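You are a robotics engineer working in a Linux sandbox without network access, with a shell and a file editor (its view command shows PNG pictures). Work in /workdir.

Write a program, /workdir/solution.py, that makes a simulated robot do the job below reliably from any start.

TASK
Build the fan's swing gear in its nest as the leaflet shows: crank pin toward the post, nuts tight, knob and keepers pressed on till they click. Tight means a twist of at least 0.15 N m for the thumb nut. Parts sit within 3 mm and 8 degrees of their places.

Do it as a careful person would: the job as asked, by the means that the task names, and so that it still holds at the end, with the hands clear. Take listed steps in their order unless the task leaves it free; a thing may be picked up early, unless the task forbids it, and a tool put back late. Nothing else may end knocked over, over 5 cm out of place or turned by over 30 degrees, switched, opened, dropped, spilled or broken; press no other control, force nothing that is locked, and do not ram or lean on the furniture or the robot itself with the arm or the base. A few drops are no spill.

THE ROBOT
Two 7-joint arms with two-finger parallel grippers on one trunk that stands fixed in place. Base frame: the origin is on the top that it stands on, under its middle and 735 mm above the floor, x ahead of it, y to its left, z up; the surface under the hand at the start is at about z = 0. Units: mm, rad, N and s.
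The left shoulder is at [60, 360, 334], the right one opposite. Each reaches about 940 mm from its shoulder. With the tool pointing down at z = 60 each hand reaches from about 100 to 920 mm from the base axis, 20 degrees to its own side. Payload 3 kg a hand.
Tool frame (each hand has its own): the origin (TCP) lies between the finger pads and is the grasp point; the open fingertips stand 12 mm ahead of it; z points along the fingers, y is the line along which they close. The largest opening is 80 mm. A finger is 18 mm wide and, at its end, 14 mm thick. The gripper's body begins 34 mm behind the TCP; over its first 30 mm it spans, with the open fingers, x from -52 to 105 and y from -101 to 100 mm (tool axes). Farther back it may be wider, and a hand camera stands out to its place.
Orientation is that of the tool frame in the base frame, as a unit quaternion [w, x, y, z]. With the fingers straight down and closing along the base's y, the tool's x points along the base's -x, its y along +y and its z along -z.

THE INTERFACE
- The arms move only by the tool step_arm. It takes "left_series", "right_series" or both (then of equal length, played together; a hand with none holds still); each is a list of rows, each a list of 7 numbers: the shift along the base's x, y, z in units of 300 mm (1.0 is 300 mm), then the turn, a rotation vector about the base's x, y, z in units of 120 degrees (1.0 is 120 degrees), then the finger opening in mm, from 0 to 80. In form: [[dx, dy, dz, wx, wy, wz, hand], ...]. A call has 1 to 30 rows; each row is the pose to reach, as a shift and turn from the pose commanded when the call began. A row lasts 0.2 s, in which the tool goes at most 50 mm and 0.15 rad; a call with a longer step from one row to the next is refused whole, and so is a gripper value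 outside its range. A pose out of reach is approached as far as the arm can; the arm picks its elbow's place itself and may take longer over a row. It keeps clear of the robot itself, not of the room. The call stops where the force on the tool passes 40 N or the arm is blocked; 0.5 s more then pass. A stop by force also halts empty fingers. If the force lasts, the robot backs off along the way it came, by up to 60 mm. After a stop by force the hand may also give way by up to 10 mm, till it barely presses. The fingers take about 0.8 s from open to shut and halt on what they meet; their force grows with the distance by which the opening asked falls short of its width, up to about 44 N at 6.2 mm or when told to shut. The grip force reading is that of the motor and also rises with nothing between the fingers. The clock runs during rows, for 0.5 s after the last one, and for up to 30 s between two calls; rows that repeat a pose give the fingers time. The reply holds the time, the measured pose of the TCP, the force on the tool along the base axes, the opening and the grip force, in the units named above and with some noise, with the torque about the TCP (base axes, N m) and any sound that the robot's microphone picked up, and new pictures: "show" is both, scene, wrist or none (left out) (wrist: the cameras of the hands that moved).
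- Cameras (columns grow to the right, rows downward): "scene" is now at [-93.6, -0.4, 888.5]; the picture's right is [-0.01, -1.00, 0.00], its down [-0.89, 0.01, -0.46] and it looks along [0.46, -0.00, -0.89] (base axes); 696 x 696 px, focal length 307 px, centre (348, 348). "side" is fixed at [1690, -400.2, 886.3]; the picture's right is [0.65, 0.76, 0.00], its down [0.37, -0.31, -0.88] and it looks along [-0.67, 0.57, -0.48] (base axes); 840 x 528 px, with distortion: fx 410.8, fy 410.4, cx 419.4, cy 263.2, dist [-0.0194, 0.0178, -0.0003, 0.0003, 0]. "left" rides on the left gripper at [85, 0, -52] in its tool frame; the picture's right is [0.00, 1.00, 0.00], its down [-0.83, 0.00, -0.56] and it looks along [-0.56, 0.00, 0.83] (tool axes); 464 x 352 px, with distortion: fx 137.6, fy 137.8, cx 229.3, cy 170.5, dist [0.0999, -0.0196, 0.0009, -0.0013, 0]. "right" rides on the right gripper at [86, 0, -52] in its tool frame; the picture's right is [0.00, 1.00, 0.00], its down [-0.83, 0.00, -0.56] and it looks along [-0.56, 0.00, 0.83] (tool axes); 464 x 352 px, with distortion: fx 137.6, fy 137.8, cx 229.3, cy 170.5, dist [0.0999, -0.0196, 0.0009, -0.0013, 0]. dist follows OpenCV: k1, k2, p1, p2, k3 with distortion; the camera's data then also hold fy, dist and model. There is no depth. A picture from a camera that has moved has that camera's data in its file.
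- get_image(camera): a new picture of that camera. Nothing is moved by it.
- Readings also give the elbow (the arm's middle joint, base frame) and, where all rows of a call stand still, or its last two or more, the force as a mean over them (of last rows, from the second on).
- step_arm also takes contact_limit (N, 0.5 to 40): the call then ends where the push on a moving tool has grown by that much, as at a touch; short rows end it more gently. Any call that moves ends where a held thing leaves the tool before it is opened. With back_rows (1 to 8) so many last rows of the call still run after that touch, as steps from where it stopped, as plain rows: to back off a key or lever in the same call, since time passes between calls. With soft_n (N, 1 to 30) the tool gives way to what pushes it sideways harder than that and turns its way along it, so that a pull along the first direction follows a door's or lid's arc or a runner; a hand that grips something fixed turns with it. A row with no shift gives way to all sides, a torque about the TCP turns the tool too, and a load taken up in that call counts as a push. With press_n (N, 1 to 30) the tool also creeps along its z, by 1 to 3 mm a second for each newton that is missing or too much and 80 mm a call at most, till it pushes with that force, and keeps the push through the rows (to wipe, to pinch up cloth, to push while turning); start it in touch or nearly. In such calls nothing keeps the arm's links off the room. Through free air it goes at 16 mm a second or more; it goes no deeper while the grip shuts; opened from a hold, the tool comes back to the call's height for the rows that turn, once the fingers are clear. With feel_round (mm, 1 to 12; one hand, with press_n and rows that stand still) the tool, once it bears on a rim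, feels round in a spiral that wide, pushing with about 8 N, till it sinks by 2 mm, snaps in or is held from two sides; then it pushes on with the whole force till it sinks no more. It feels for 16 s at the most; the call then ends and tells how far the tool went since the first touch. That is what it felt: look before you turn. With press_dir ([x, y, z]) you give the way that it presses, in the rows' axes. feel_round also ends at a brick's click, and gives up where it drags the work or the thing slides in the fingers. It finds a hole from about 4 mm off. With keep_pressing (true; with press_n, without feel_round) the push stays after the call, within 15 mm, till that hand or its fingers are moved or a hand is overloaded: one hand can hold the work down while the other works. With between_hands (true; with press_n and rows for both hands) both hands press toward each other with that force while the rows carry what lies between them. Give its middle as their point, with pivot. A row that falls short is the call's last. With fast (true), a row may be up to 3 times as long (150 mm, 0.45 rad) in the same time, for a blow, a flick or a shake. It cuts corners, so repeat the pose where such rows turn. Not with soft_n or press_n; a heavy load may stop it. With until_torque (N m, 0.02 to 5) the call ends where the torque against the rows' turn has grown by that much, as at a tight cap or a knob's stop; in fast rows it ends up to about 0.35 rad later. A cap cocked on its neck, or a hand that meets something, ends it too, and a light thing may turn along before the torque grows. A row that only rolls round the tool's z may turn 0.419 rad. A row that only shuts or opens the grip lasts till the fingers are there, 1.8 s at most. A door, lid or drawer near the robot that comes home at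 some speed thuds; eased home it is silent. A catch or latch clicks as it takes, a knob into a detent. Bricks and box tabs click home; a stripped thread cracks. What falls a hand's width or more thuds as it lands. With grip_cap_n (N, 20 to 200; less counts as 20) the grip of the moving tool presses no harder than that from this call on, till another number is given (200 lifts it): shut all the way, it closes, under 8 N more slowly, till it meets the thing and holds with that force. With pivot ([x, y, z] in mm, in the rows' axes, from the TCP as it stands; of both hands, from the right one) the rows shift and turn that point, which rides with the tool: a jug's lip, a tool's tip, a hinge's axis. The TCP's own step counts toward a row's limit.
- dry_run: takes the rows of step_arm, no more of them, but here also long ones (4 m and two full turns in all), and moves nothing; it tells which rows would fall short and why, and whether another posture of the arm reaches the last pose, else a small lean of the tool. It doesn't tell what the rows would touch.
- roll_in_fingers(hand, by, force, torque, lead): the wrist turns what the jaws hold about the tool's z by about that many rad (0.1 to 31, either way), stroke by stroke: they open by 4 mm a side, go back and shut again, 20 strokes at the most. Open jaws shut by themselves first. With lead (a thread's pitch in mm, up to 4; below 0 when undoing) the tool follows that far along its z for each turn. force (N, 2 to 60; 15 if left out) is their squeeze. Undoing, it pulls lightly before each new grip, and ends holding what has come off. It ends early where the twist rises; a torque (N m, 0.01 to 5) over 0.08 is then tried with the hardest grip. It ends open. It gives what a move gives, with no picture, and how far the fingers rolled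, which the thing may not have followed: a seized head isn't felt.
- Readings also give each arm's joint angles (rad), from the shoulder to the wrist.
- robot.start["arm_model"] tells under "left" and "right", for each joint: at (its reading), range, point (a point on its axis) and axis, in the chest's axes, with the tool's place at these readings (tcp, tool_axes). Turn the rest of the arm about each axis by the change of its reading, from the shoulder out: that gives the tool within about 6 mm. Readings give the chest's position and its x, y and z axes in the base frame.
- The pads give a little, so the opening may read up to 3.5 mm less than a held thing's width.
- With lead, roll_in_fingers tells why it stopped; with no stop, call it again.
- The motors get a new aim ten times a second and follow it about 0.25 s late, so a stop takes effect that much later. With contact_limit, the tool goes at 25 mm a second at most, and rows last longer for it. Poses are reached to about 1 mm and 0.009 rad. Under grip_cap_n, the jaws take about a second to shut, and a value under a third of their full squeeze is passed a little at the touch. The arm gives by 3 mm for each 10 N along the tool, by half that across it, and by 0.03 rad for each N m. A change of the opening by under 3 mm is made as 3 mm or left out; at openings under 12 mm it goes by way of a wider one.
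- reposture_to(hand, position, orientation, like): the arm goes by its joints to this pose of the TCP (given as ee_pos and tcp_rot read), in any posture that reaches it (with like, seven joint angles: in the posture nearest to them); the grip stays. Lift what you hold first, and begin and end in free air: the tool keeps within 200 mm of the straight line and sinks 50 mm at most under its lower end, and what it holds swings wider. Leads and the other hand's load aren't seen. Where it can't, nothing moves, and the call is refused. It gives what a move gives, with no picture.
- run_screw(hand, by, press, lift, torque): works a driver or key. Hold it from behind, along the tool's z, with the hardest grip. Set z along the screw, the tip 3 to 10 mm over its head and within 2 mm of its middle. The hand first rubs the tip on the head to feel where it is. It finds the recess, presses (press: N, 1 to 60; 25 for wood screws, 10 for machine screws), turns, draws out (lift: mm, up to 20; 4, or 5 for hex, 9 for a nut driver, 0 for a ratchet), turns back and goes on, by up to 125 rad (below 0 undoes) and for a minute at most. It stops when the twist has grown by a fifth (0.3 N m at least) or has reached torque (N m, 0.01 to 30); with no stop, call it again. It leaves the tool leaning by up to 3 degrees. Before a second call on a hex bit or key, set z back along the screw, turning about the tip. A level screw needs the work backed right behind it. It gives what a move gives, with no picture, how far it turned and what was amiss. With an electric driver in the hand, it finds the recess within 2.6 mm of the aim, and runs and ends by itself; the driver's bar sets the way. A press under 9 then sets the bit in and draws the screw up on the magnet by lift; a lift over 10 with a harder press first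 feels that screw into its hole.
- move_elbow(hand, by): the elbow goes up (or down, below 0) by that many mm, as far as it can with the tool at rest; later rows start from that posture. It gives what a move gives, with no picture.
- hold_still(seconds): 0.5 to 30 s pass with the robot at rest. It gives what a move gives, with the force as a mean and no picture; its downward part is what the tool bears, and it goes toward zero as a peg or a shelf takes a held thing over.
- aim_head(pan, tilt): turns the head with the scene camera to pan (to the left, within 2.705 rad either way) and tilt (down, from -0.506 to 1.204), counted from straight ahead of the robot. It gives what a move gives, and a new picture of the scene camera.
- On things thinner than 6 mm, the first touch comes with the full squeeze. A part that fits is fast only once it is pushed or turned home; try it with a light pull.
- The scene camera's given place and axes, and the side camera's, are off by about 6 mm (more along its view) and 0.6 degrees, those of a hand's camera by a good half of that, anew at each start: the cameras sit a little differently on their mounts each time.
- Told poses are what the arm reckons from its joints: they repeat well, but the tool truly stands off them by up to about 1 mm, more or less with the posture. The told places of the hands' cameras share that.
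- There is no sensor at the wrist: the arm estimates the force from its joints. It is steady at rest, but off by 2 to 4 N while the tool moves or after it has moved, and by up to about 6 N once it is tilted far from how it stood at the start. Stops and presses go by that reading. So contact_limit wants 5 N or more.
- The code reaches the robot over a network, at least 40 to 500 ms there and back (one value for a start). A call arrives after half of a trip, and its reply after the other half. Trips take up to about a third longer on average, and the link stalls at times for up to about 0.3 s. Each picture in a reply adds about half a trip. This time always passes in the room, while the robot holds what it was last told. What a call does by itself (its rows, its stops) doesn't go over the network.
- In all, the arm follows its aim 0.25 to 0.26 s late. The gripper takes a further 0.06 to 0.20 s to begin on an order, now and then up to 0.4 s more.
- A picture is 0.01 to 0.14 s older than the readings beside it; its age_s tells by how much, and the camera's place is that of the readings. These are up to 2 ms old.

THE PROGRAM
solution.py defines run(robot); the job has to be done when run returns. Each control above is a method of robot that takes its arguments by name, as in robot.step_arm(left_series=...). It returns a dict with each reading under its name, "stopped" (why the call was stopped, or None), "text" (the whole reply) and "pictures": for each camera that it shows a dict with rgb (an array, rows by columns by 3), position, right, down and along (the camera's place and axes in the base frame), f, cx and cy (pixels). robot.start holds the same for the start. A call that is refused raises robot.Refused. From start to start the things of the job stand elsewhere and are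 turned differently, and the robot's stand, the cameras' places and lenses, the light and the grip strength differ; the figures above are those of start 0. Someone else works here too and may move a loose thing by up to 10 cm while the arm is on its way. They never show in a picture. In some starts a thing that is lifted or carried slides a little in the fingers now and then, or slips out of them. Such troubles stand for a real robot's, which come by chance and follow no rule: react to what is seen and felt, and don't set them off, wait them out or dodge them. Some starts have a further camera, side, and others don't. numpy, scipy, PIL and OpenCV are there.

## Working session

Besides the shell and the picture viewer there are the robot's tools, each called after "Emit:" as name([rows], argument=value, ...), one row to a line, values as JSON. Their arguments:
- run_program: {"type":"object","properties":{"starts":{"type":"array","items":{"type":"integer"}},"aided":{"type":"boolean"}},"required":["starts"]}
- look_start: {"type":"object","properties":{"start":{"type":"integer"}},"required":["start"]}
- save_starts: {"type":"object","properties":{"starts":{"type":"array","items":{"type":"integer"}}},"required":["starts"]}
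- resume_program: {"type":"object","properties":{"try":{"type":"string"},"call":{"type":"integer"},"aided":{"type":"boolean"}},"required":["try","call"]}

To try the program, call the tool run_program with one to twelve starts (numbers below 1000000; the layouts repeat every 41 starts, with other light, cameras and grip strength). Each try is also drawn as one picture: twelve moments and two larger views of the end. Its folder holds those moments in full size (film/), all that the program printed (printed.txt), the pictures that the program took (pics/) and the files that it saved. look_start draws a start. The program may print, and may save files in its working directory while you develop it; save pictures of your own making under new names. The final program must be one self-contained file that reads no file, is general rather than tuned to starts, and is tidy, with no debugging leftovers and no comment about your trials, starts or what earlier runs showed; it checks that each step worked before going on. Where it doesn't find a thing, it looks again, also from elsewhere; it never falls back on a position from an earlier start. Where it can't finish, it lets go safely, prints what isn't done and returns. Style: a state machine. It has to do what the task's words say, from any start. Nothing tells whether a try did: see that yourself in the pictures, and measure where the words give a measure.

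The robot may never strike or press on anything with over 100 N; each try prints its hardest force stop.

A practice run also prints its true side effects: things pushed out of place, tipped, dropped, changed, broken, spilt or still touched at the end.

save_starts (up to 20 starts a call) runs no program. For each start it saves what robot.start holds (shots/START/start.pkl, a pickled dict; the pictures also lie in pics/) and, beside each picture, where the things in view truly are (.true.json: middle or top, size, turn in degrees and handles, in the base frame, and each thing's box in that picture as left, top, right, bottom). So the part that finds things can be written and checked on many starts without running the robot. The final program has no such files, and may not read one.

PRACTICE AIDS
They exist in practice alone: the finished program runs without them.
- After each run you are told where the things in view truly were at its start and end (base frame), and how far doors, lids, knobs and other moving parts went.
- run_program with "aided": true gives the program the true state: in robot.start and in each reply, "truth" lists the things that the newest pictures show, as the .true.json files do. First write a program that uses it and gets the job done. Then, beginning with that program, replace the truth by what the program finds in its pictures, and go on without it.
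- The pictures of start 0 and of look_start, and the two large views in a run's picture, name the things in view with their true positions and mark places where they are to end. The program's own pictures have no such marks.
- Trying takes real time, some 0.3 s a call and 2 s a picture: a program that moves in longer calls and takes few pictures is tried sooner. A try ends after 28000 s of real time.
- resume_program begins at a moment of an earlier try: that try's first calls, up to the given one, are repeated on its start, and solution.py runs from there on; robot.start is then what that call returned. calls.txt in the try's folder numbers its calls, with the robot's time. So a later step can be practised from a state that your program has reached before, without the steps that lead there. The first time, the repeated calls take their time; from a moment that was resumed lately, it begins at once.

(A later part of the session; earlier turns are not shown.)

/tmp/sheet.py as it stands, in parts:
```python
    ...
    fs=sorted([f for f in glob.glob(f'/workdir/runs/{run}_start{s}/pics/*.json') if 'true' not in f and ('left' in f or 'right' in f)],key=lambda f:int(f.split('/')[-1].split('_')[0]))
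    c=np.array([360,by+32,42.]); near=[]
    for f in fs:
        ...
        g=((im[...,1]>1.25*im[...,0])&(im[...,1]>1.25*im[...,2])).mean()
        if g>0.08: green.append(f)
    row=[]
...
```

View /workdir/runs/045_start436/film.png

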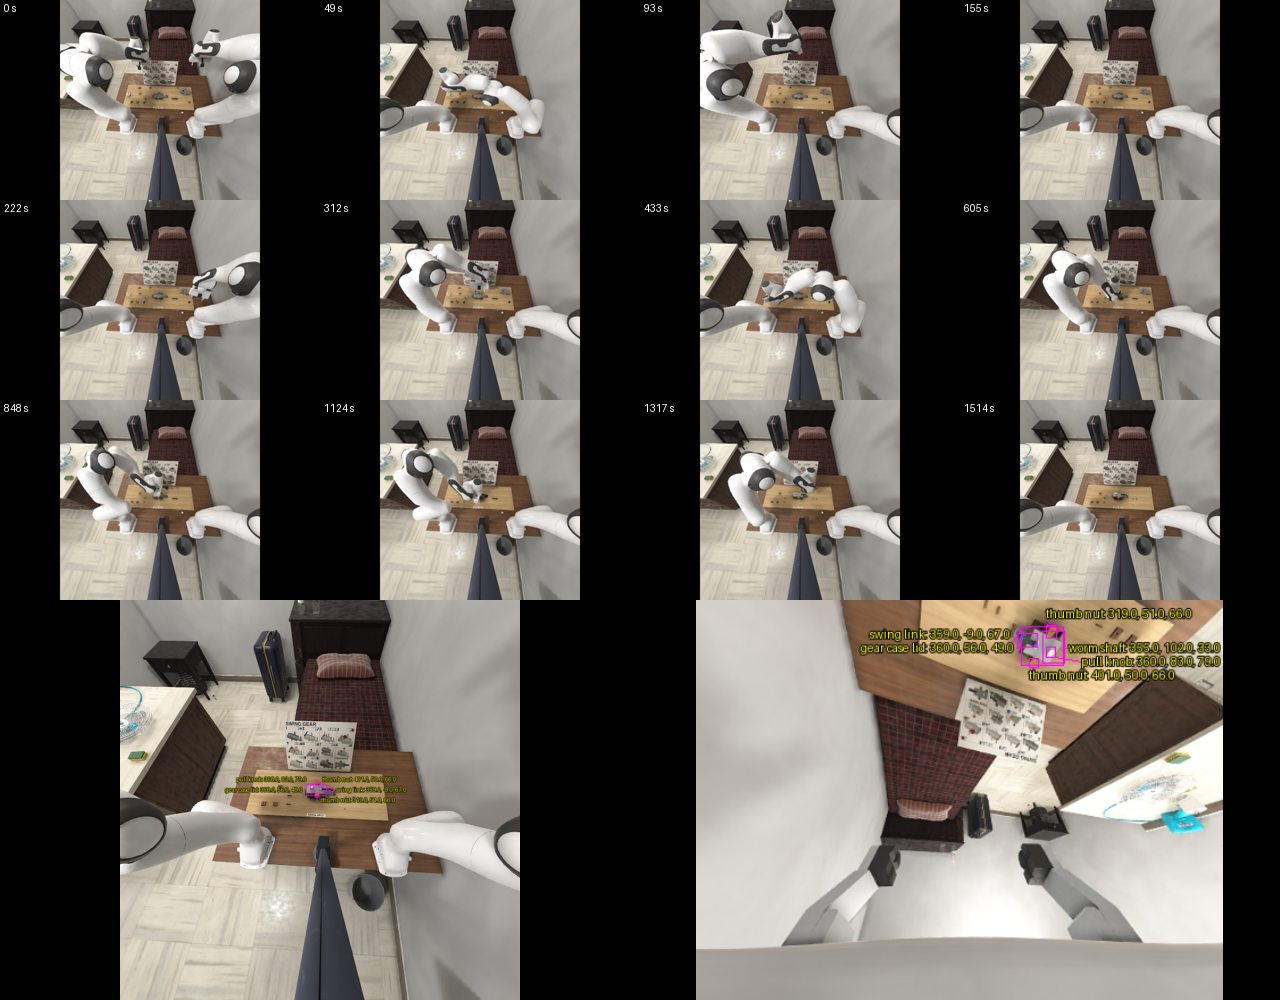

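```bash
cd /workdir && sed -i 's/c=np.array(\[360,/c=np.array([310 if s==428 else 360,/g' /tmp/sheet.py && python3 /tmp/sheet.py 045 40:0 428:100 429:50 430:50 431:50 432:50 433:-50 434:50 435:50 436:50; awk '{print}' runs/045_start436/calls.txt | sed -n '1,3p'; python3 - <<'E'
import re
L=[l.split() for l in open('/workdir/runs/045_start436/calls.txt')]
print(' '.join(f'{l[0]}:{l[1]}:{l[3][:4]}' for l in L[-130:]))
E
```

```text
1 2.2 s reposture_to
2 4.6 s reposture_to
3 4.8 s get_image
509:1284.4:get_ 510:1289.2:repo 511:1289.4:get_ 512:1292.3:repo 513:1295.9:step 514:1296.1:get_ 515:1297.1:step 516:1298.6:step 517:1299.7:step 518:1301.2:step 519:1302.9:repo 520:1304.4:step 521:1304.5:get_ 522:1305.8:step 523:1306.0:get_ 524:1307.8:step 525:1311.6:step 526:1312.7:step 527:1313.8:step 528:1315.1:step 529:1317.1:repo 530:1318.6:step 531:1318.8:get_ 532:1323.8:repo 533:1324.0:get_ 534:1331.7:repo 535:1331.9:get_ 536:1336.5:repo 537:1336.7:get_ 538:1343.9:repo 539:1347.8:step 540:1348.0:get_ 541:1349.0:step 542:1351.1:step 543:1352.2:step 544:1353.7:step 545:1356.1:repo 546:1357.5:step 547:1357.7:get_ 548:1359.0:step 549:1359.1:get_ 550:1361.8:step 551:1364.3:step 552:1366.8:step 553:1369.0:step 554:1370.0:step 555:1371.7:step 556:1373.0:step 557:1374.3:repo 558:1375.9:step 559:1376.1:get_ 560:1379.2:repo 561:1381.7:repo 562:1381.9:get_ 563:1384.6:repo 564:1386.5:repo 565:1388.0:step 566:1389.3:step 567:1389.5:get_ 568:1396.2:step 569:1399.0:repo 570:1401.9:repo 571:1405.6:step 572:1405.8:get_ 573:1406.8:step 574:1408.5:step 575:1409.8:step 576:1411.3:step 577:1413.0:repo 578:1414.5:step 579:1414.7:get_ 580:1415.9:step 581:1416.1:get_ 582:1417.3:step 583:1417.5:get_ 584:1418.8:step 585:1421.2:step 586:1423.7:step 587:1426.2:step 588:1428.8:step 589:1430.8:step 590:1432.0:step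 591:1434.0:step 592:1435.4:step 593:1438.0:repo 594:1439.6:step 595:1439.8:get_ 596:1441.2:step 597:1445.9:repo 598:1446.1:get_ 599:1449.8:repo 600:1453.6:step 601:1454.8:step 602:1455.0:get_ 603:1456.0:step 604:1458.3:step 605:1459.4:step 606:1460.5:step 607:1462.0:step 608:1466.3:repo 609:1467.7:step 610:1467.9:get_ 611:1469.2:step 612:1469.3:get_ 613:1470.6:step 614:1470.8:get_ 615:1472.0:step 616:1473.6:step 617:1477.1:step 618:1478.2:step 619:1480.7:step 620:1483.2:step 621:1485.3:step 622:1486.4:step 623:1488.4:step 624:1489.6:step 625:1491.0:repo 626:1492.6:step 627:1492.8:get_ 628:1494.1:step 629:1496.8:repo 630:1499.3:repo 631:1499.5:get_ 632:1504.0:repo 633:1507.0:repo 634:1507.9:step 635:1509.3:step 636:1509.5:get_ 637:1510.8:step 638:1513.7:repo
```

View /tmp/pre.png

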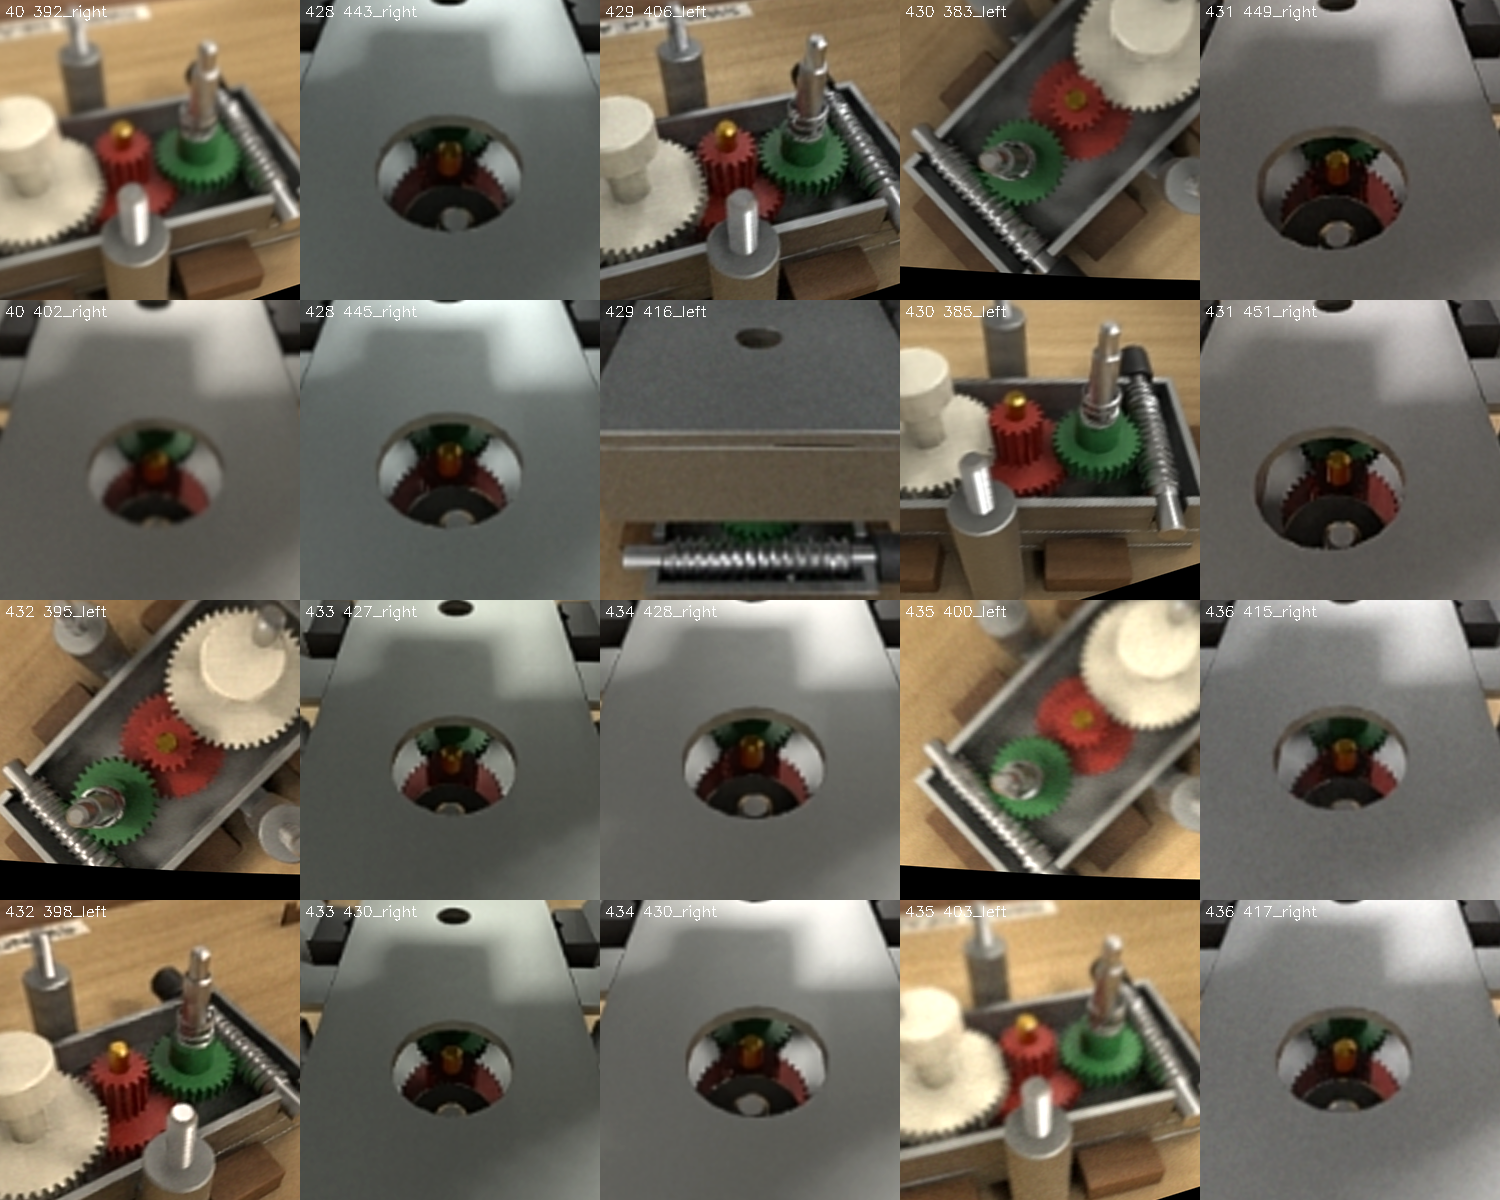

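View /tmp/end.png

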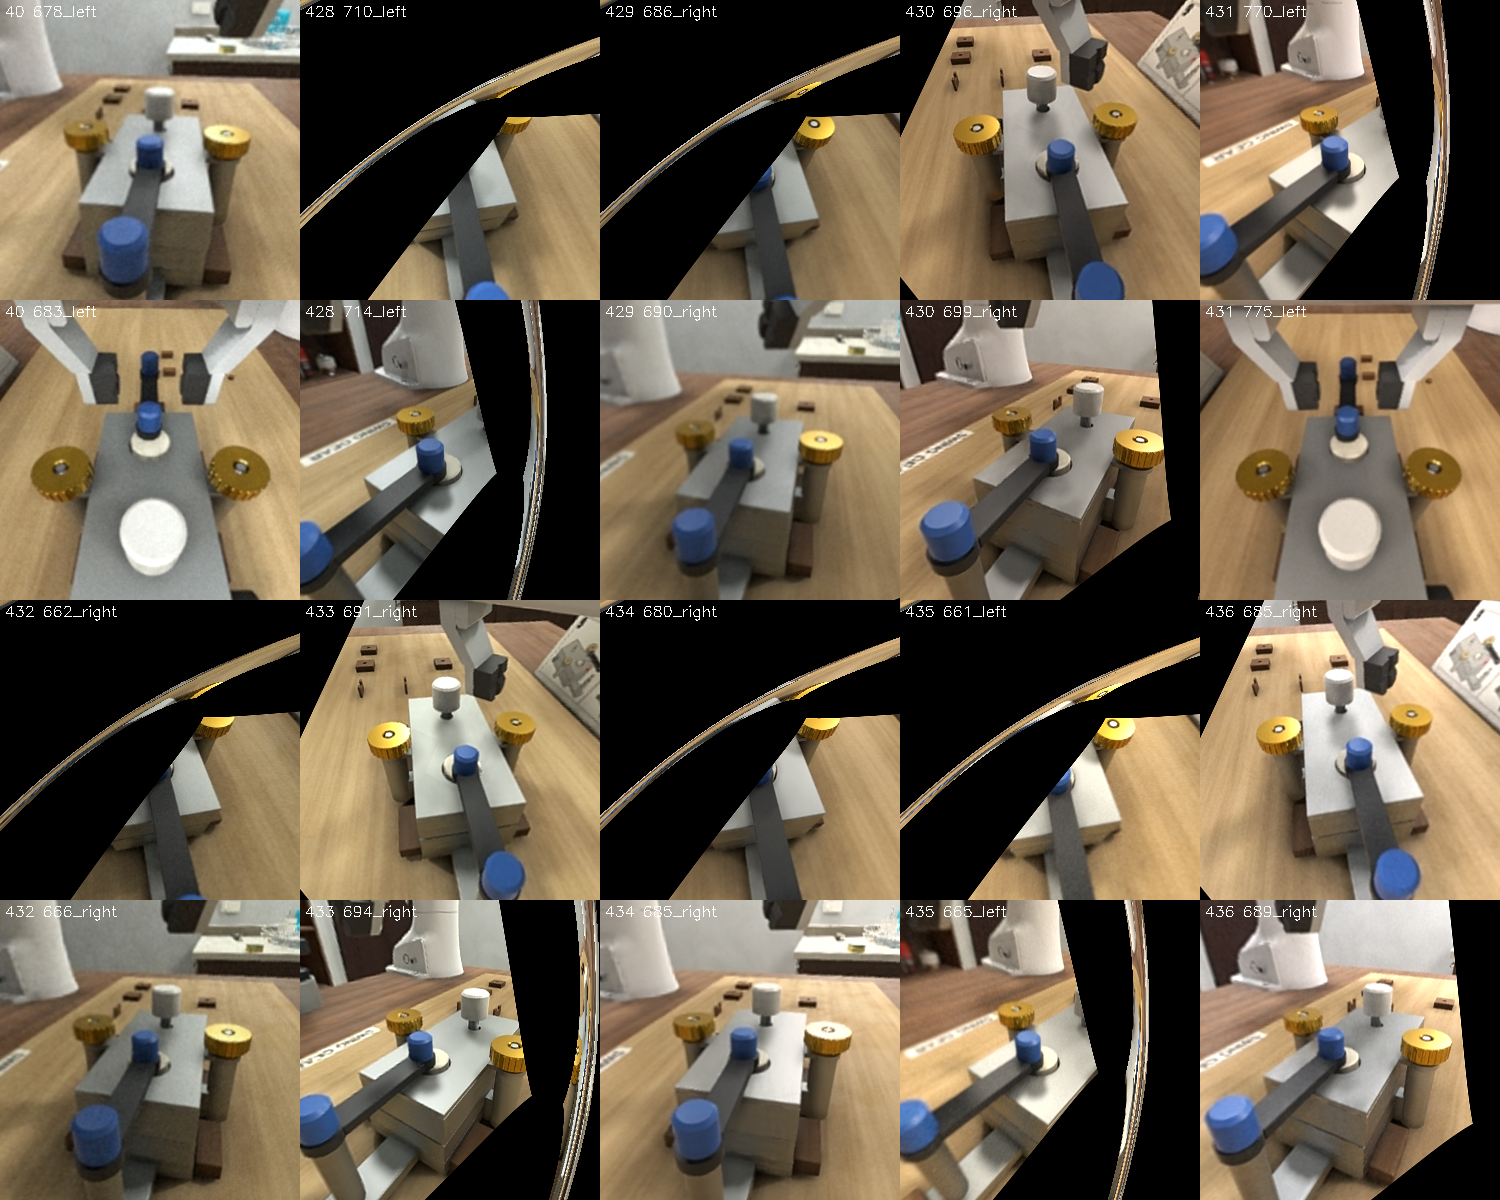

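```bash
cd /workdir && sed 's/if g>0.08: green.append(f)/if g>0.08 and ((im[...,1]>1.25*im[...,0])\&(im[...,1]>70)).mean()>0.12: green.append(f)/' /tmp/sheet.py > /tmp/sheet2.py && python3 /tmp/sheet2.py 045 428:100 431:50 433:-50 434:50 436:50
```

```text
(no output)
```

View /tmp/pre.png

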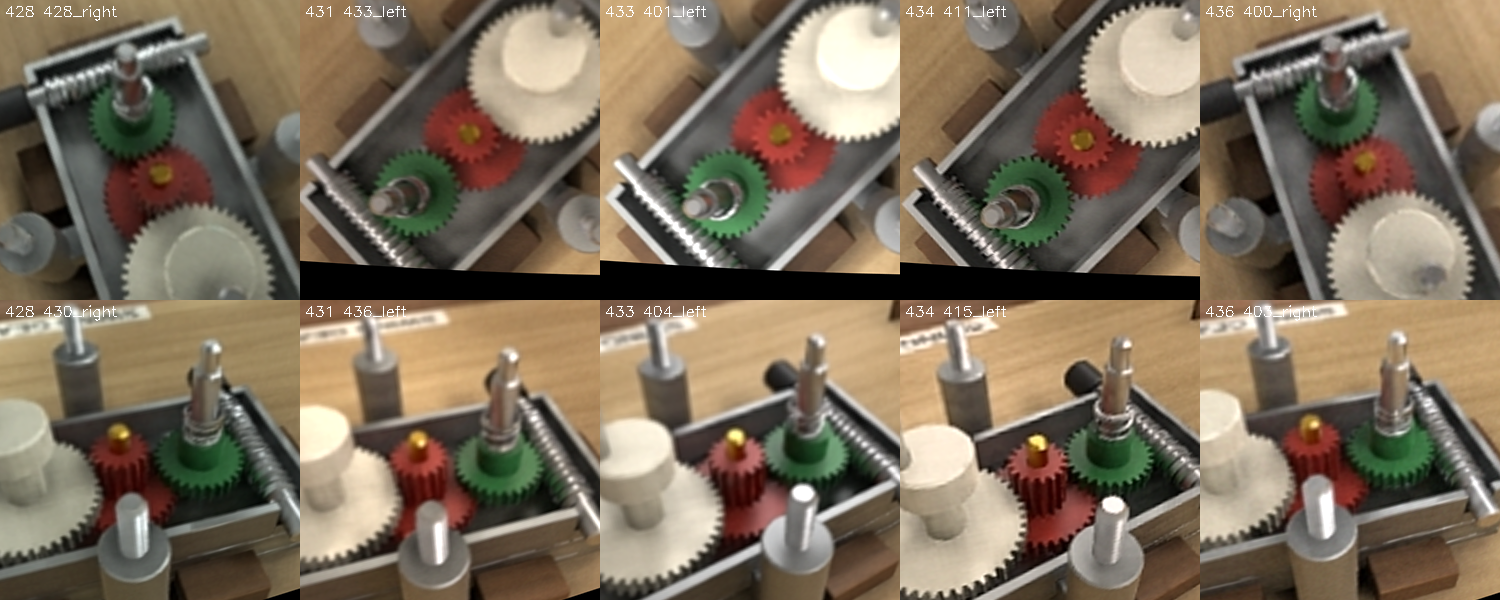

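Emit:
run_program(starts=[478,509,498,500,505,497,492,495,503,506])

```text
start 478: the program ran to its end; ended at 1869 s after 723 calls; force stops 0; side effects: none; picture: runs/046_start478/film.png
truly, at the start (base frame, mm): worm shaft middle [294.0, 220.0, 26.0], turned -90.0 degrees; clutch spindle middle [270.0, 300.0, 44.0], turned -90.0 degrees; idler gear middle [378.0, 452.0, 23.0], turned 21.0 degrees; crank gear middle [451.0, 379.0, 44.0], turned 133.0 degrees; worm gear middle [391.0, 233.0, 20.0], turned 14.0 degrees; clutch spring middle [308.0, -74.0, 17.0], turned 71.0 degrees; gear case lid middle [379.0, -376.0, 22.0], turned -14.0 degrees; swing link middle [335.0, -150.0, 23.0], turned -90.0 degrees; thumb nut middle [191.0, -207.0, 9.0], turned -23.0 degrees; thumb nut middle [190.0, -282.0, 9.0], turned -86.0 degrees; swing gear leaflet middle [634.0, 63.0, 133.0], turned -89.0 degrees; gear case middle [360.0, 32.0, 45.0], turned -90.0 degrees; swing gear board middle [360.0, 50.0, 14.0], turned -90.0 degrees
truly, at the end (base frame, mm): worm shaft middle [355.0, 101.0, 33.0], turned -90.0 degrees; clutch spindle middle [360.0, 81.0, 47.0], turned -66.0 degrees; idler gear middle [360.0, 55.0, 35.0], turned 20.0 degrees; crank gear middle [360.0, 25.0, 47.0], turned -90.0 degrees; worm gear middle [360.0, 81.0, 38.0], turned -34.0 degrees; gear case lid middle [360.0, 55.0, 49.0], turned -91.0 degrees; swing link middle [360.0, -10.0, 67.0], turned -91.0 degrees; thumb nut middle [401.0, 49.0, 66.0], turned -53.0 degrees; thumb nut middle [319.0, 49.0, 66.0], turned 114.0 degrees; pull knob middle [360.0, 81.0, 79.0], turned 134.0 degrees; link keeper middle [360.0, -39.0, 75.0], turned 135.0 degrees; link keeper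 middle [360.0, 18.0, 75.0], turned -87.0 degrees
The swing gear is built.

start 509: the program ran to its end; ended at 1543 s after 638 calls; force stops 0; side effects: none; picture: runs/046_start509/film.png
truly, at the start (base frame, mm): worm shaft middle [294.0, 120.0, 26.0], turned -90.0 degrees; clutch spindle middle [270.0, 200.0, 44.0], turned -90.0 degrees; idler gear middle [407.0, 354.0, 23.0], turned 21.0 degrees; crank gear middle [504.0, 208.0, 44.0], turned 75.0 degrees; worm gear middle [335.0, 167.0, 20.0], turned 12.0 degrees; gear case lid middle [446.0, -390.0, 23.0], turned -131.0 degrees; swing link middle [335.0, -250.0, 23.0], turned -90.0 degrees; thumb nut middle [293.0, -313.0, 19.0], turned 145.0 degrees; pull knob middle [261.0, -368.0, 21.0], turned -139.0 degrees; link keeper middle [470.0, -270.0, 18.0], turned -151.0 degrees; swing gear leaflet middle [632.0, -50.0, 133.0], turned -90.0 degrees; gear case middle [360.0, -68.0, 45.0], turned -90.0 degrees; swing gear board middle [360.0, -50.0, 14.0], turned -90.0 degrees
truly, at the end (base frame, mm): worm shaft middle [355.0, 0.0, 33.0], turned -91.0 degrees; clutch spindle middle [360.0, -18.0, 47.0], turned -90.0 degrees; idler gear middle [360.0, -45.0, 35.0], turned 21.0 degrees; crank gear middle [360.0, -75.0, 47.0], turned -89.0 degrees; gear case lid middle [361.0, -45.0, 49.0], turned -91.0 degrees; swing link middle [360.0, -110.0, 67.0], turned -91.0 degrees; thumb nut middle [401.0, -51.0, 66.0], turned 143.0 degrees; thumb nut middle [319.0, -50.0, 66.0], turned 2.0 degrees; pull knob middle [360.0, -18.0, 79.0], turned -128.0 degrees; link keeper middle [360.0, -82.0, 75.0], turned 139.0 degrees; link keeper middle [359.0, -139.0, 75.0], turned -90.0 degrees
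Step 10: the left arm did not get through: stopped in row 5 (left hand): the held thing left the tool; the commanded pose is now the measured one
Step 10: the right arm was stopped: stopped (right hand): the held thing left the tool; the commanded pose is now the measured one
The swing gear is built.

start 498: the program ran to its end; ended at 1798 s after 679 calls; force stops 0; side effects: none; picture: runs/046_start498/film.png
truly, at the start (base frame, mm): worm shaft middle [244.0, 270.0, 26.0], turned -90.0 degrees; clutch spindle middle [220.0, 350.0, 44.0], turned -90.0 degrees; idler axle middle [220.0, 420.0, 32.0], turned -90.0 degrees; idler gear middle [277.0, 364.0, 23.0], turned 25.0 degrees; crank gear middle [419.0, 322.0, 44.0], turned 134.0 degrees; worm gear middle [412.0, 129.0, 20.0], turned 179.0 degrees; clutch spring middle [132.0, -101.0, 5.0], turned 139.0 degrees; gear case lid middle [320.0, -340.0, 19.0], turned -5.0 degrees; swing link middle [285.0, -100.0, 23.0], turned -90.0 degrees; thumb nut middle [155.0, -148.0, 19.0], turned 107.0 degrees; thumb nut middle [-3.0, -190.0, 7.0], turned -35.0 degrees; pull knob middle [180.0, -247.0, 21.0], turned 59.0 degrees; link keeper middle [317.0, -217.0, 18.0], turned 115.0 degrees; swing gear leaflet middle [590.0, 111.0, 133.0], turned -90.0 degrees; gear case middle [310.0, 82.0, 45.0], turned -90.0 degrees; swing gear board middle [310.0, 100.0, 14.0], turned -90.0 degrees
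truly, at the end (base frame, mm): worm shaft middle [305.0, 151.0, 33.0], turned -90.0 degrees; crank gear middle [310.0, 76.0, 47.0], turned -90.0 degrees; gear case lid middle [311.0, 105.0, 49.0], turned -90.0 degrees; swing link middle [310.0, 40.0, 67.0], turned -90.0 degrees; thumb nut middle [351.0, 100.0, 66.0], turned 115.0 degrees; thumb nut middle [269.0, 100.0, 66.0], turned 54.0 degrees; pull knob middle [310.0, 132.0, 79.0], turned 24.0 degrees; link keeper middle [310.0, 12.0, 75.0], turned 66.0 degrees; link keeper middle [310.0, 69.0, 75.0], turned -111.0 degrees
The swing gear is built.

start 500: the program ran to its end; ended at 1479 s after 626 calls; force stops 0; side effects: none; picture: runs/046_start500/film.png
truly, at the start (base frame, mm): worm shaft middle [294.0, 220.0, 26.0], turned -90.0 degrees; clutch spindle middle [270.0, 300.0, 44.0], turned -90.0 degrees; idler gear middle [467.0, 354.0, 23.0], turned 21.0 degrees; crank gear middle [370.0, 380.0, 44.0], turned 9.0 degrees; worm gear middle [505.0, 76.0, 20.0], turned -163.0 degrees; gear case lid middle [430.0, -175.0, 23.0], turned -90.0 degrees; swing link middle [335.0, -150.0, 23.0], turned -90.0 degrees; thumb nut middle [221.0, -176.0, 19.0], turned -11.0 degrees; thumb nut middle [209.0, -355.0, 19.0], turned -19.0 degrees; pull knob middle [251.0, -337.0, 21.0], turned 135.0 degrees; link keeper middle [422.0, -338.0, 18.0], turned -67.0 degrees; link keeper middle [416.0, -303.0, 18.0], turned -122.0 degrees; swing gear leaflet middle [638.0, 41.0, 133.0], turned -90.0 degrees; gear case middle [360.0, 32.0, 45.0], turned -90.0 degrees; swing gear board middle [360.0, 50.0, 14.0], turned -90.0 degrees
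truly, at the end (base frame, mm): worm shaft middle [355.0, 101.0, 33.0], turned -90.0 degrees; clutch spindle middle [360.0, 82.0, 47.0], turned -70.0 degrees; idler gear middle [361.0, 56.0, 35.0], turned 21.0 degrees; crank gear middle [361.0, 26.0, 47.0], turned -90.0 degrees; gear case lid middle [361.0, 55.0, 49.0], turned -90.0 degrees; swing link middle [360.0, -10.0, 67.0], turned -90.0 degrees; thumb nut middle [401.0, 50.0, 66.0], turned -8.0 degrees; thumb nut middle [319.0, 50.0, 66.0], turned 119.0 degrees; pull knob middle [360.0, 82.0, 79.0], turned -121.0 degrees; link keeper middle [360.0, -38.0, 75.0], turned -17.0 degrees; link keeper middle [360.0, 19.0, 75.0], turned -171.0 degrees
The swing gear is built.

start 505: the program ran to its end; ended at 1487 s after 638 calls; force stops 0; side effects: none; picture: runs/046_start505/film.png
truly, at the start (base frame, mm): worm shaft middle [294.0, 220.0, 26.0], turned -90.0 degrees; clutch spindle middle [270.0, 300.0, 44.0], turned -90.0 degrees; idler gear middle [337.0, 334.0, 23.0], turned -14.0 degrees; crank gear middle [415.0, 276.0, 44.0], turned -59.0 degrees; worm gear middle [482.0, 242.0, 20.0], turned -88.0 degrees; gear case lid middle [490.0, -237.0, 23.0], turned 93.0 degrees; swing link middle [335.0, -150.0, 23.0], turned -90.0 degrees; thumb nut middle [202.0, -147.0, 19.0], turned -147.0 degrees; thumb nut middle [176.0, -231.0, 7.0], turned -31.0 degrees; pull knob middle [225.0, -293.0, 21.0], turned 20.0 degrees; link keeper middle [390.0, -377.0, 6.0], turned -116.0 degrees; link keeper middle [387.0, -304.0, 18.0], turned 1.0 degrees; swing gear leaflet middle [632.0, 50.0, 133.0], turned -90.0 degrees; gear case middle [360.0, 32.0, 45.0], turned -90.0 degrees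; swing gear board middle [360.0, 50.0, 14.0], turned -90.0 degrees
truly, at the end (base frame, mm): worm shaft middle [354.0, 101.0, 33.0], turned -91.0 degrees; clutch spindle middle [360.0, 82.0, 47.0], turned -74.0 degrees; idler gear middle [360.0, 56.0, 35.0], turned 5.0 degrees; crank gear middle [360.0, 26.0, 47.0], turned -91.0 degrees; gear case lid middle [360.0, 56.0, 49.0], turned -90.0 degrees; swing link middle [360.0, -9.0, 67.0], turned -91.0 degrees; thumb nut middle [401.0, 50.0, 66.0], turned -161.0 degrees; thumb nut middle [319.0, 51.0, 66.0], turned 120.0 degrees; pull knob middle [360.0, 82.0, 79.0], turned 147.0 degrees; link keeper middle [359.0, -38.0, 75.0], turned -127.0 degrees; link keeper middle [360.0, 19.0, 75.0], turned -51.0 degrees
The swing gear is built.

start 497: the program ran to its end; ended at 1362 s after 572 calls; force stops 0; side effects: none; picture: runs/046_start497/film.png
truly, at the start (base frame, mm): worm shaft middle [294.0, 220.0, 26.0], turned -90.0 degrees; clutch spindle middle [270.0, 300.0, 44.0], turned -90.0 degrees; idler gear middle [495.0, 351.0, 23.0], turned -116.0 degrees; crank gear middle [323.0, 329.0, 44.0], turned -113.0 degrees; worm gear middle [482.0, 144.0, 20.0], turned 64.0 degrees; gear case lid middle [455.0, -177.0, 23.0], turned 75.0 degrees; swing link middle [335.0, -150.0, 23.0], turned -90.0 degrees; thumb nut middle [153.0, -77.0, 7.0], turned -1.0 degrees; thumb nut middle [279.0, -277.0, 19.0], turned -15.0 degrees; pull knob middle [164.0, -237.0, 9.0], turned -10.0 degrees; link keeper middle [404.0, -368.0, 18.0], turned -141.0 degrees; link keeper middle [376.0, -291.0, 18.0], turned 150.0 degrees; swing gear leaflet middle [634.0, 38.0, 133.0], turned -90.0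 degrees; gear case middle [360.0, 32.0, 45.0], turned -90.0 degrees; swing gear board middle [360.0, 50.0, 14.0], turned -90.0 degrees
truly, at the end (base frame, mm): worm shaft middle [355.0, 100.0, 33.0], turned -90.0 degrees; idler gear middle [360.0, 56.0, 35.0], turned -116.0 degrees; crank gear middle [359.0, 26.0, 47.0], turned -92.0 degrees; worm gear middle [360.0, 82.0, 38.0], turned -7.0 degrees; gear case lid middle [360.0, 55.0, 49.0], turned -90.0 degrees; swing link middle [359.0, -10.0, 67.0], turned -90.0 degrees; thumb nut middle [319.0, 50.0, 66.0], turned 49.0 degrees; thumb nut middle [401.0, 49.0, 66.0], turned -21.0 degrees; pull knob middle [360.0, 82.0, 79.0], turned 50.0 degrees; link keeper middle [359.0, -38.0, 75.0], turned -141.0 degrees; link keeper middle [359.0, 18.0, 75.0], turned 148.0 degrees
The swing gear is built.

start 492: the program ran to its end; ended at 1640 s after 617 calls; force stops 0; side effects: none; picture: runs/046_start492/film.png
truly, at the start (base frame, mm): worm shaft middle [294.0, 220.0, 26.0], turned -90.0 degrees; clutch spindle middle [270.0, 300.0, 44.0], turned -90.0 degrees; idler gear middle [428.0, 297.0, 23.0], turned 142.0 degrees; crank gear middle [338.0, 314.0, 44.0], turned -12.0 degrees; worm gear middle [417.0, 244.0, 20.0], turned 165.0 degrees; gear case lid middle [430.0, -175.0, 23.0], turned -90.0 degrees; swing link middle [335.0, -150.0, 23.0], turned -90.0 degrees; thumb nut middle [259.0, -103.0, 19.0], turned -156.0 degrees; thumb nut middle [140.0, -249.0, 7.0], turned 85.0 degrees; pull knob middle [204.0, -385.0, 9.0], turned 158.0 degrees; link keeper middle [477.0, -273.0, 18.0], turned -108.0 degrees; link keeper middle [331.0, -378.0, 6.0], turned -165.0 degrees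; swing gear leaflet middle [632.0, 50.0, 133.0], turned -90.0 degrees; gear case middle [360.0, 32.0, 45.0], turned -90.0 degrees; swing gear board middle [360.0, 50.0, 14.0], turned -90.0 degrees
truly, at the end (base frame, mm): worm shaft middle [354.0, 101.0, 33.0], turned -90.0 degrees; clutch spindle middle [361.0, 82.0, 47.0], turned -72.0 degrees; idler gear middle [360.0, 56.0, 35.0], turned 152.0 degrees; crank gear middle [359.0, 26.0, 47.0], turned -90.0 degrees; gear case lid middle [360.0, 55.0, 49.0], turned -90.0 degrees; swing link middle [359.0, -9.0, 67.0], turned -91.0 degrees; thumb nut middle [401.0, 50.0, 66.0], turned -137.0 degrees; thumb nut middle [319.0, 51.0, 66.0], turned 153.0 degrees; pull knob middle [361.0, 82.0, 79.0], turned -131.0 degrees; link keeper middle [360.0, 19.0, 75.0], turned -129.0 degrees; link keeper middle [359.0, -38.0, 75.0], turned 145.0 degrees
The swing gear is built.

start 495: the program ran to its end; ended at 1674 s after 685 calls; force stops 0; side effects: none; picture: runs/046_start495/film.png
truly, at the start (base frame, mm): worm shaft middle [294.0, 220.0, 26.0], turned -90.0 degrees; clutch spindle middle [270.0, 300.0, 44.0], turned -90.0 degrees; idler axle middle [270.0, 370.0, 32.0], turned -90.0 degrees; idler gear middle [318.0, 417.0, 23.0], turned -174.0 degrees; crank gear middle [463.0, 345.0, 44.0], turned -14.0 degrees; worm gear middle [414.0, -83.0, 20.0], turned -154.0 degrees; clutch spring middle [281.0, -304.0, 17.0], turned 33.0 degrees; gear case lid middle [435.0, -239.0, 23.0], turned 78.0 degrees; swing link middle [335.0, -150.0, 23.0], turned -90.0 degrees; thumb nut middle [212.0, -133.0, 19.0], turned 38.0 degrees; thumb nut middle [192.0, -261.0, 11.0], turned 148.0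 degrees; pull knob middle [241.0, -353.0, 21.0], turned 69.0 degrees; link keeper middle [415.0, -362.0, 18.0], turned -178.0 degrees; link keeper middle [423.0, -331.0, 18.0], turned 97.0 degrees; swing gear leaflet middle [632.0, 50.0, 133.0], turned -90.0 degrees; gear case middle [360.0, 32.0, 45.0], turned -90.0 degrees
truly, at the end (base frame, mm): worm shaft middle [355.0, 101.0, 33.0], turned -91.0 degrees; clutch spindle middle [360.0, 82.0, 47.0], turned -72.0 degrees; idler axle middle [360.0, 56.0, 35.0], turned -91.0 degrees; idler gear middle [360.0, 56.0, 35.0], turned -85.0 degrees; crank gear middle [360.0, 26.0, 47.0], turned -86.0 degrees; worm gear middle [360.0, 82.0, 38.0], turned 179.0 degrees; clutch spring middle [360.0, 82.0, 51.0], turned 91.0 degrees; gear case lid middle [361.0, 55.0, 49.0], turned -91.0 degrees; swing link middle [360.0, -9.0, 67.0], turned -91.0 degrees; thumb nut middle [401.0, 50.0, 66.0], turned 26.0 degrees; thumb nut middle [319.0, 50.0, 66.0], turned 18.0 degrees; pull knob middle [360.0, 82.0, 79.0], turned 178.0 degrees; link keeper middle [359.0, -38.0, 75.0], turned -126.0 degrees; link keeper middle [360.0, 19.0, 75.0], turned 141.0 degrees
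Step 7: the clutch spring is not where it was
Step 9: the thumb nut is not where it was
Step 10: the fingers do not hold the thumb nut
The swing gear is built.

start 503: the program ran to its end; ended at 1415 s after 611 calls; force stops 0; side effects: none; picture: runs/046_start503/film.png
truly, at the start (base frame, mm): worm shaft middle [294.0, 120.0, 26.0], turned -90.0 degrees; clutch spindle middle [270.0, 200.0, 44.0], turned -90.0 degrees; idler gear middle [390.0, 309.0, 23.0], turned 85.0 degrees; crank gear middle [348.0, 195.0, 44.0], turned -82.0 degrees; worm gear middle [475.0, 129.0, 20.0], turned 56.0 degrees; gear case lid middle [431.0, -426.0, 23.0], turned 10.0 degrees; swing link middle [335.0, -250.0, 23.0], turned -90.0 degrees; thumb nut middle [294.0, -182.0, 19.0], turned -79.0 degrees; thumb nut middle [279.0, -406.0, 19.0], turned 38.0 degrees; pull knob middle [203.0, -323.0, 21.0], turned 135.0 degrees; link keeper middle [471.0, -333.0, 18.0], turned 53.0 degrees; link keeper middle [415.0, -295.0, 18.0], turned -112.0 degrees; swing gear leaflet middle [632.0, -50.0, 133.0], turned -90.0 degrees; gear case middle [360.0, -68.0, 45.0], turned -90.0 degrees; swing gear board middle [360.0, -50.0, 14.0], turned -90.0 degrees
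truly, at the end (base frame, mm): worm shaft middle [354.0, 1.0, 33.0], turned -90.0 degrees; clutch spindle middle [360.0, -18.0, 47.0], turned -78.0 degrees; crank gear middle [360.0, -74.0, 47.0], turned -88.0 degrees; gear case lid middle [360.0, -44.0, 49.0], turned -91.0 degrees; swing link middle [359.0, -109.0, 67.0], turned -91.0 degrees; thumb nut middle [401.0, -50.0, 66.0], turned -135.0 degrees; thumb nut middle [319.0, -50.0, 66.0], turned -21.0 degrees; pull knob middle [360.0, -18.0, 79.0], turned -86.0 degrees; link keeper middle [359.0, -138.0, 75.0], turned 102.0 degrees; link keeper middle [360.0, -81.0, 75.0], turned -161.0 degrees
Step 8: the lid is not where it was
The swing gear is built.

start 506: the program ran to its end; ended at 1619 s after 619 calls; force stops 0; side effects: none; picture: runs/046_start506/film.png
truly, at the start (base frame, mm): worm shaft middle [295.0, 270.0, 26.0], turned -90.0 degrees; clutch spindle middle [270.0, 350.0, 44.0], turned -90.0 degrees; idler gear middle [344.0, 440.0, 23.0], turned -173.0 degrees; crank gear middle [452.0, 416.0, 44.0], turned -163.0 degrees; worm gear middle [478.0, 293.0, 20.0], turned 13.0 degrees; gear case lid middle [472.0, -212.0, 23.0], turned 90.0 degrees; swing link middle [335.0, -100.0, 23.0], turned -90.0 degrees; thumb nut middle [276.0, -9.0, 19.0], turned 44.0 degrees; link keeper middle [379.0, -311.0, 18.0], turned 41.0 degrees; link keeper middle [352.0, -160.0, 18.0], turned -77.0 degrees; swing gear leaflet middle [632.0, 100.0, 133.0], turned -90.0 degrees; gear case middle [360.0, 82.0, 45.0], turned -90.0 degrees; swing gear board middle [360.0, 100.0, 14.0], turned -90.0 degrees
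truly, at the end (base frame, mm): worm shaft middle [354.0, 150.0, 33.0], turned -90.0 degrees; clutch spindle middle [360.0, 132.0, 47.0], turned -79.0 degrees; idler gear middle [360.0, 105.0, 35.0], turned -173.0 degrees; crank gear middle [360.0, 75.0, 47.0], turned -90.0 degrees; worm gear middle [361.0, 132.0, 38.0], turned -51.0 degrees; gear case lid middle [360.0, 104.0, 49.0], turned -91.0 degrees; swing link middle [360.0, 40.0, 67.0], turned -91.0 degrees; thumb nut middle [401.0, 99.0, 66.0], turned -39.0 degrees; thumb nut middle [319.0, 100.0, 66.0], turned 21.0 degrees; pull knob middle [360.0, 132.0, 79.0], turned -13.0 degrees; link keeper middle [360.0, 68.0, 75.0], turned -22.0 degrees; link keeper middle [359.0, 11.0, 75.0], turned -117.0 degrees
The swing gear is built.
```

```bash
cd /workdir && md5sum solution.py runs/046_start478/solution.py dev/keep/final_B.py && sed -i 's/310 if s==428 else 360/310 if s in (428,498) else 360/g' /tmp/sheet2.py && python3 /tmp/sheet2.py 046 478:50 509:-50 498:100 500:50 505:50 497:50 492:50 495:50 503:-50 506:100; grep -c "left the tool" runs/04[56]*/printed.txt | grep -v ":0"
```

```text
71e4b1a28ff4a5fed4b12c01dd8d3739  solution.py
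71e4b1a28ff4a5fed4b12c01dd8d3739  runs/046_start478/solution.py
71e4b1a28ff4a5fed4b12c01dd8d3739  dev/keep/final_B.py
runs/045_start429/printed.txt:2
runs/045_start430/printed.txt:2
runs/045_start431/printed.txt:1
runs/046_start509/printed.txt:2/workdir/dev/geo.py:12: RuntimeWarning: overflow encountered in cast
  uv=proj(pic,P).astype(np.float32)
```

View /tmp/pre.png

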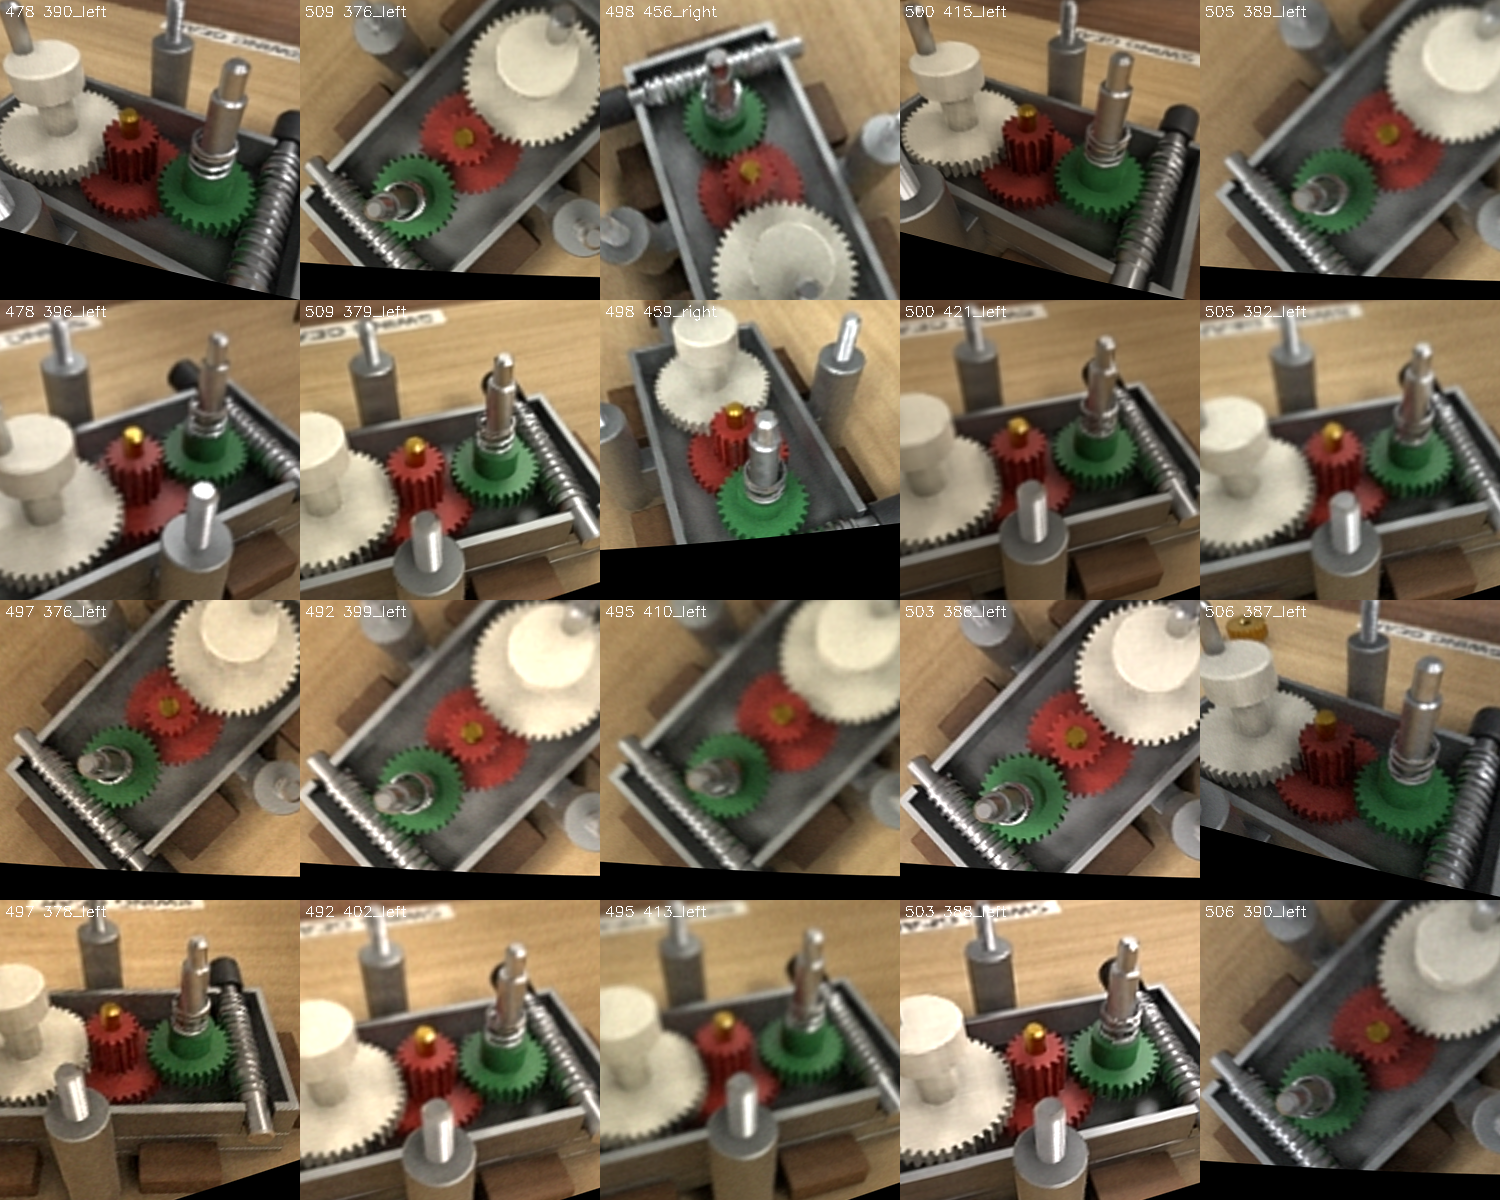

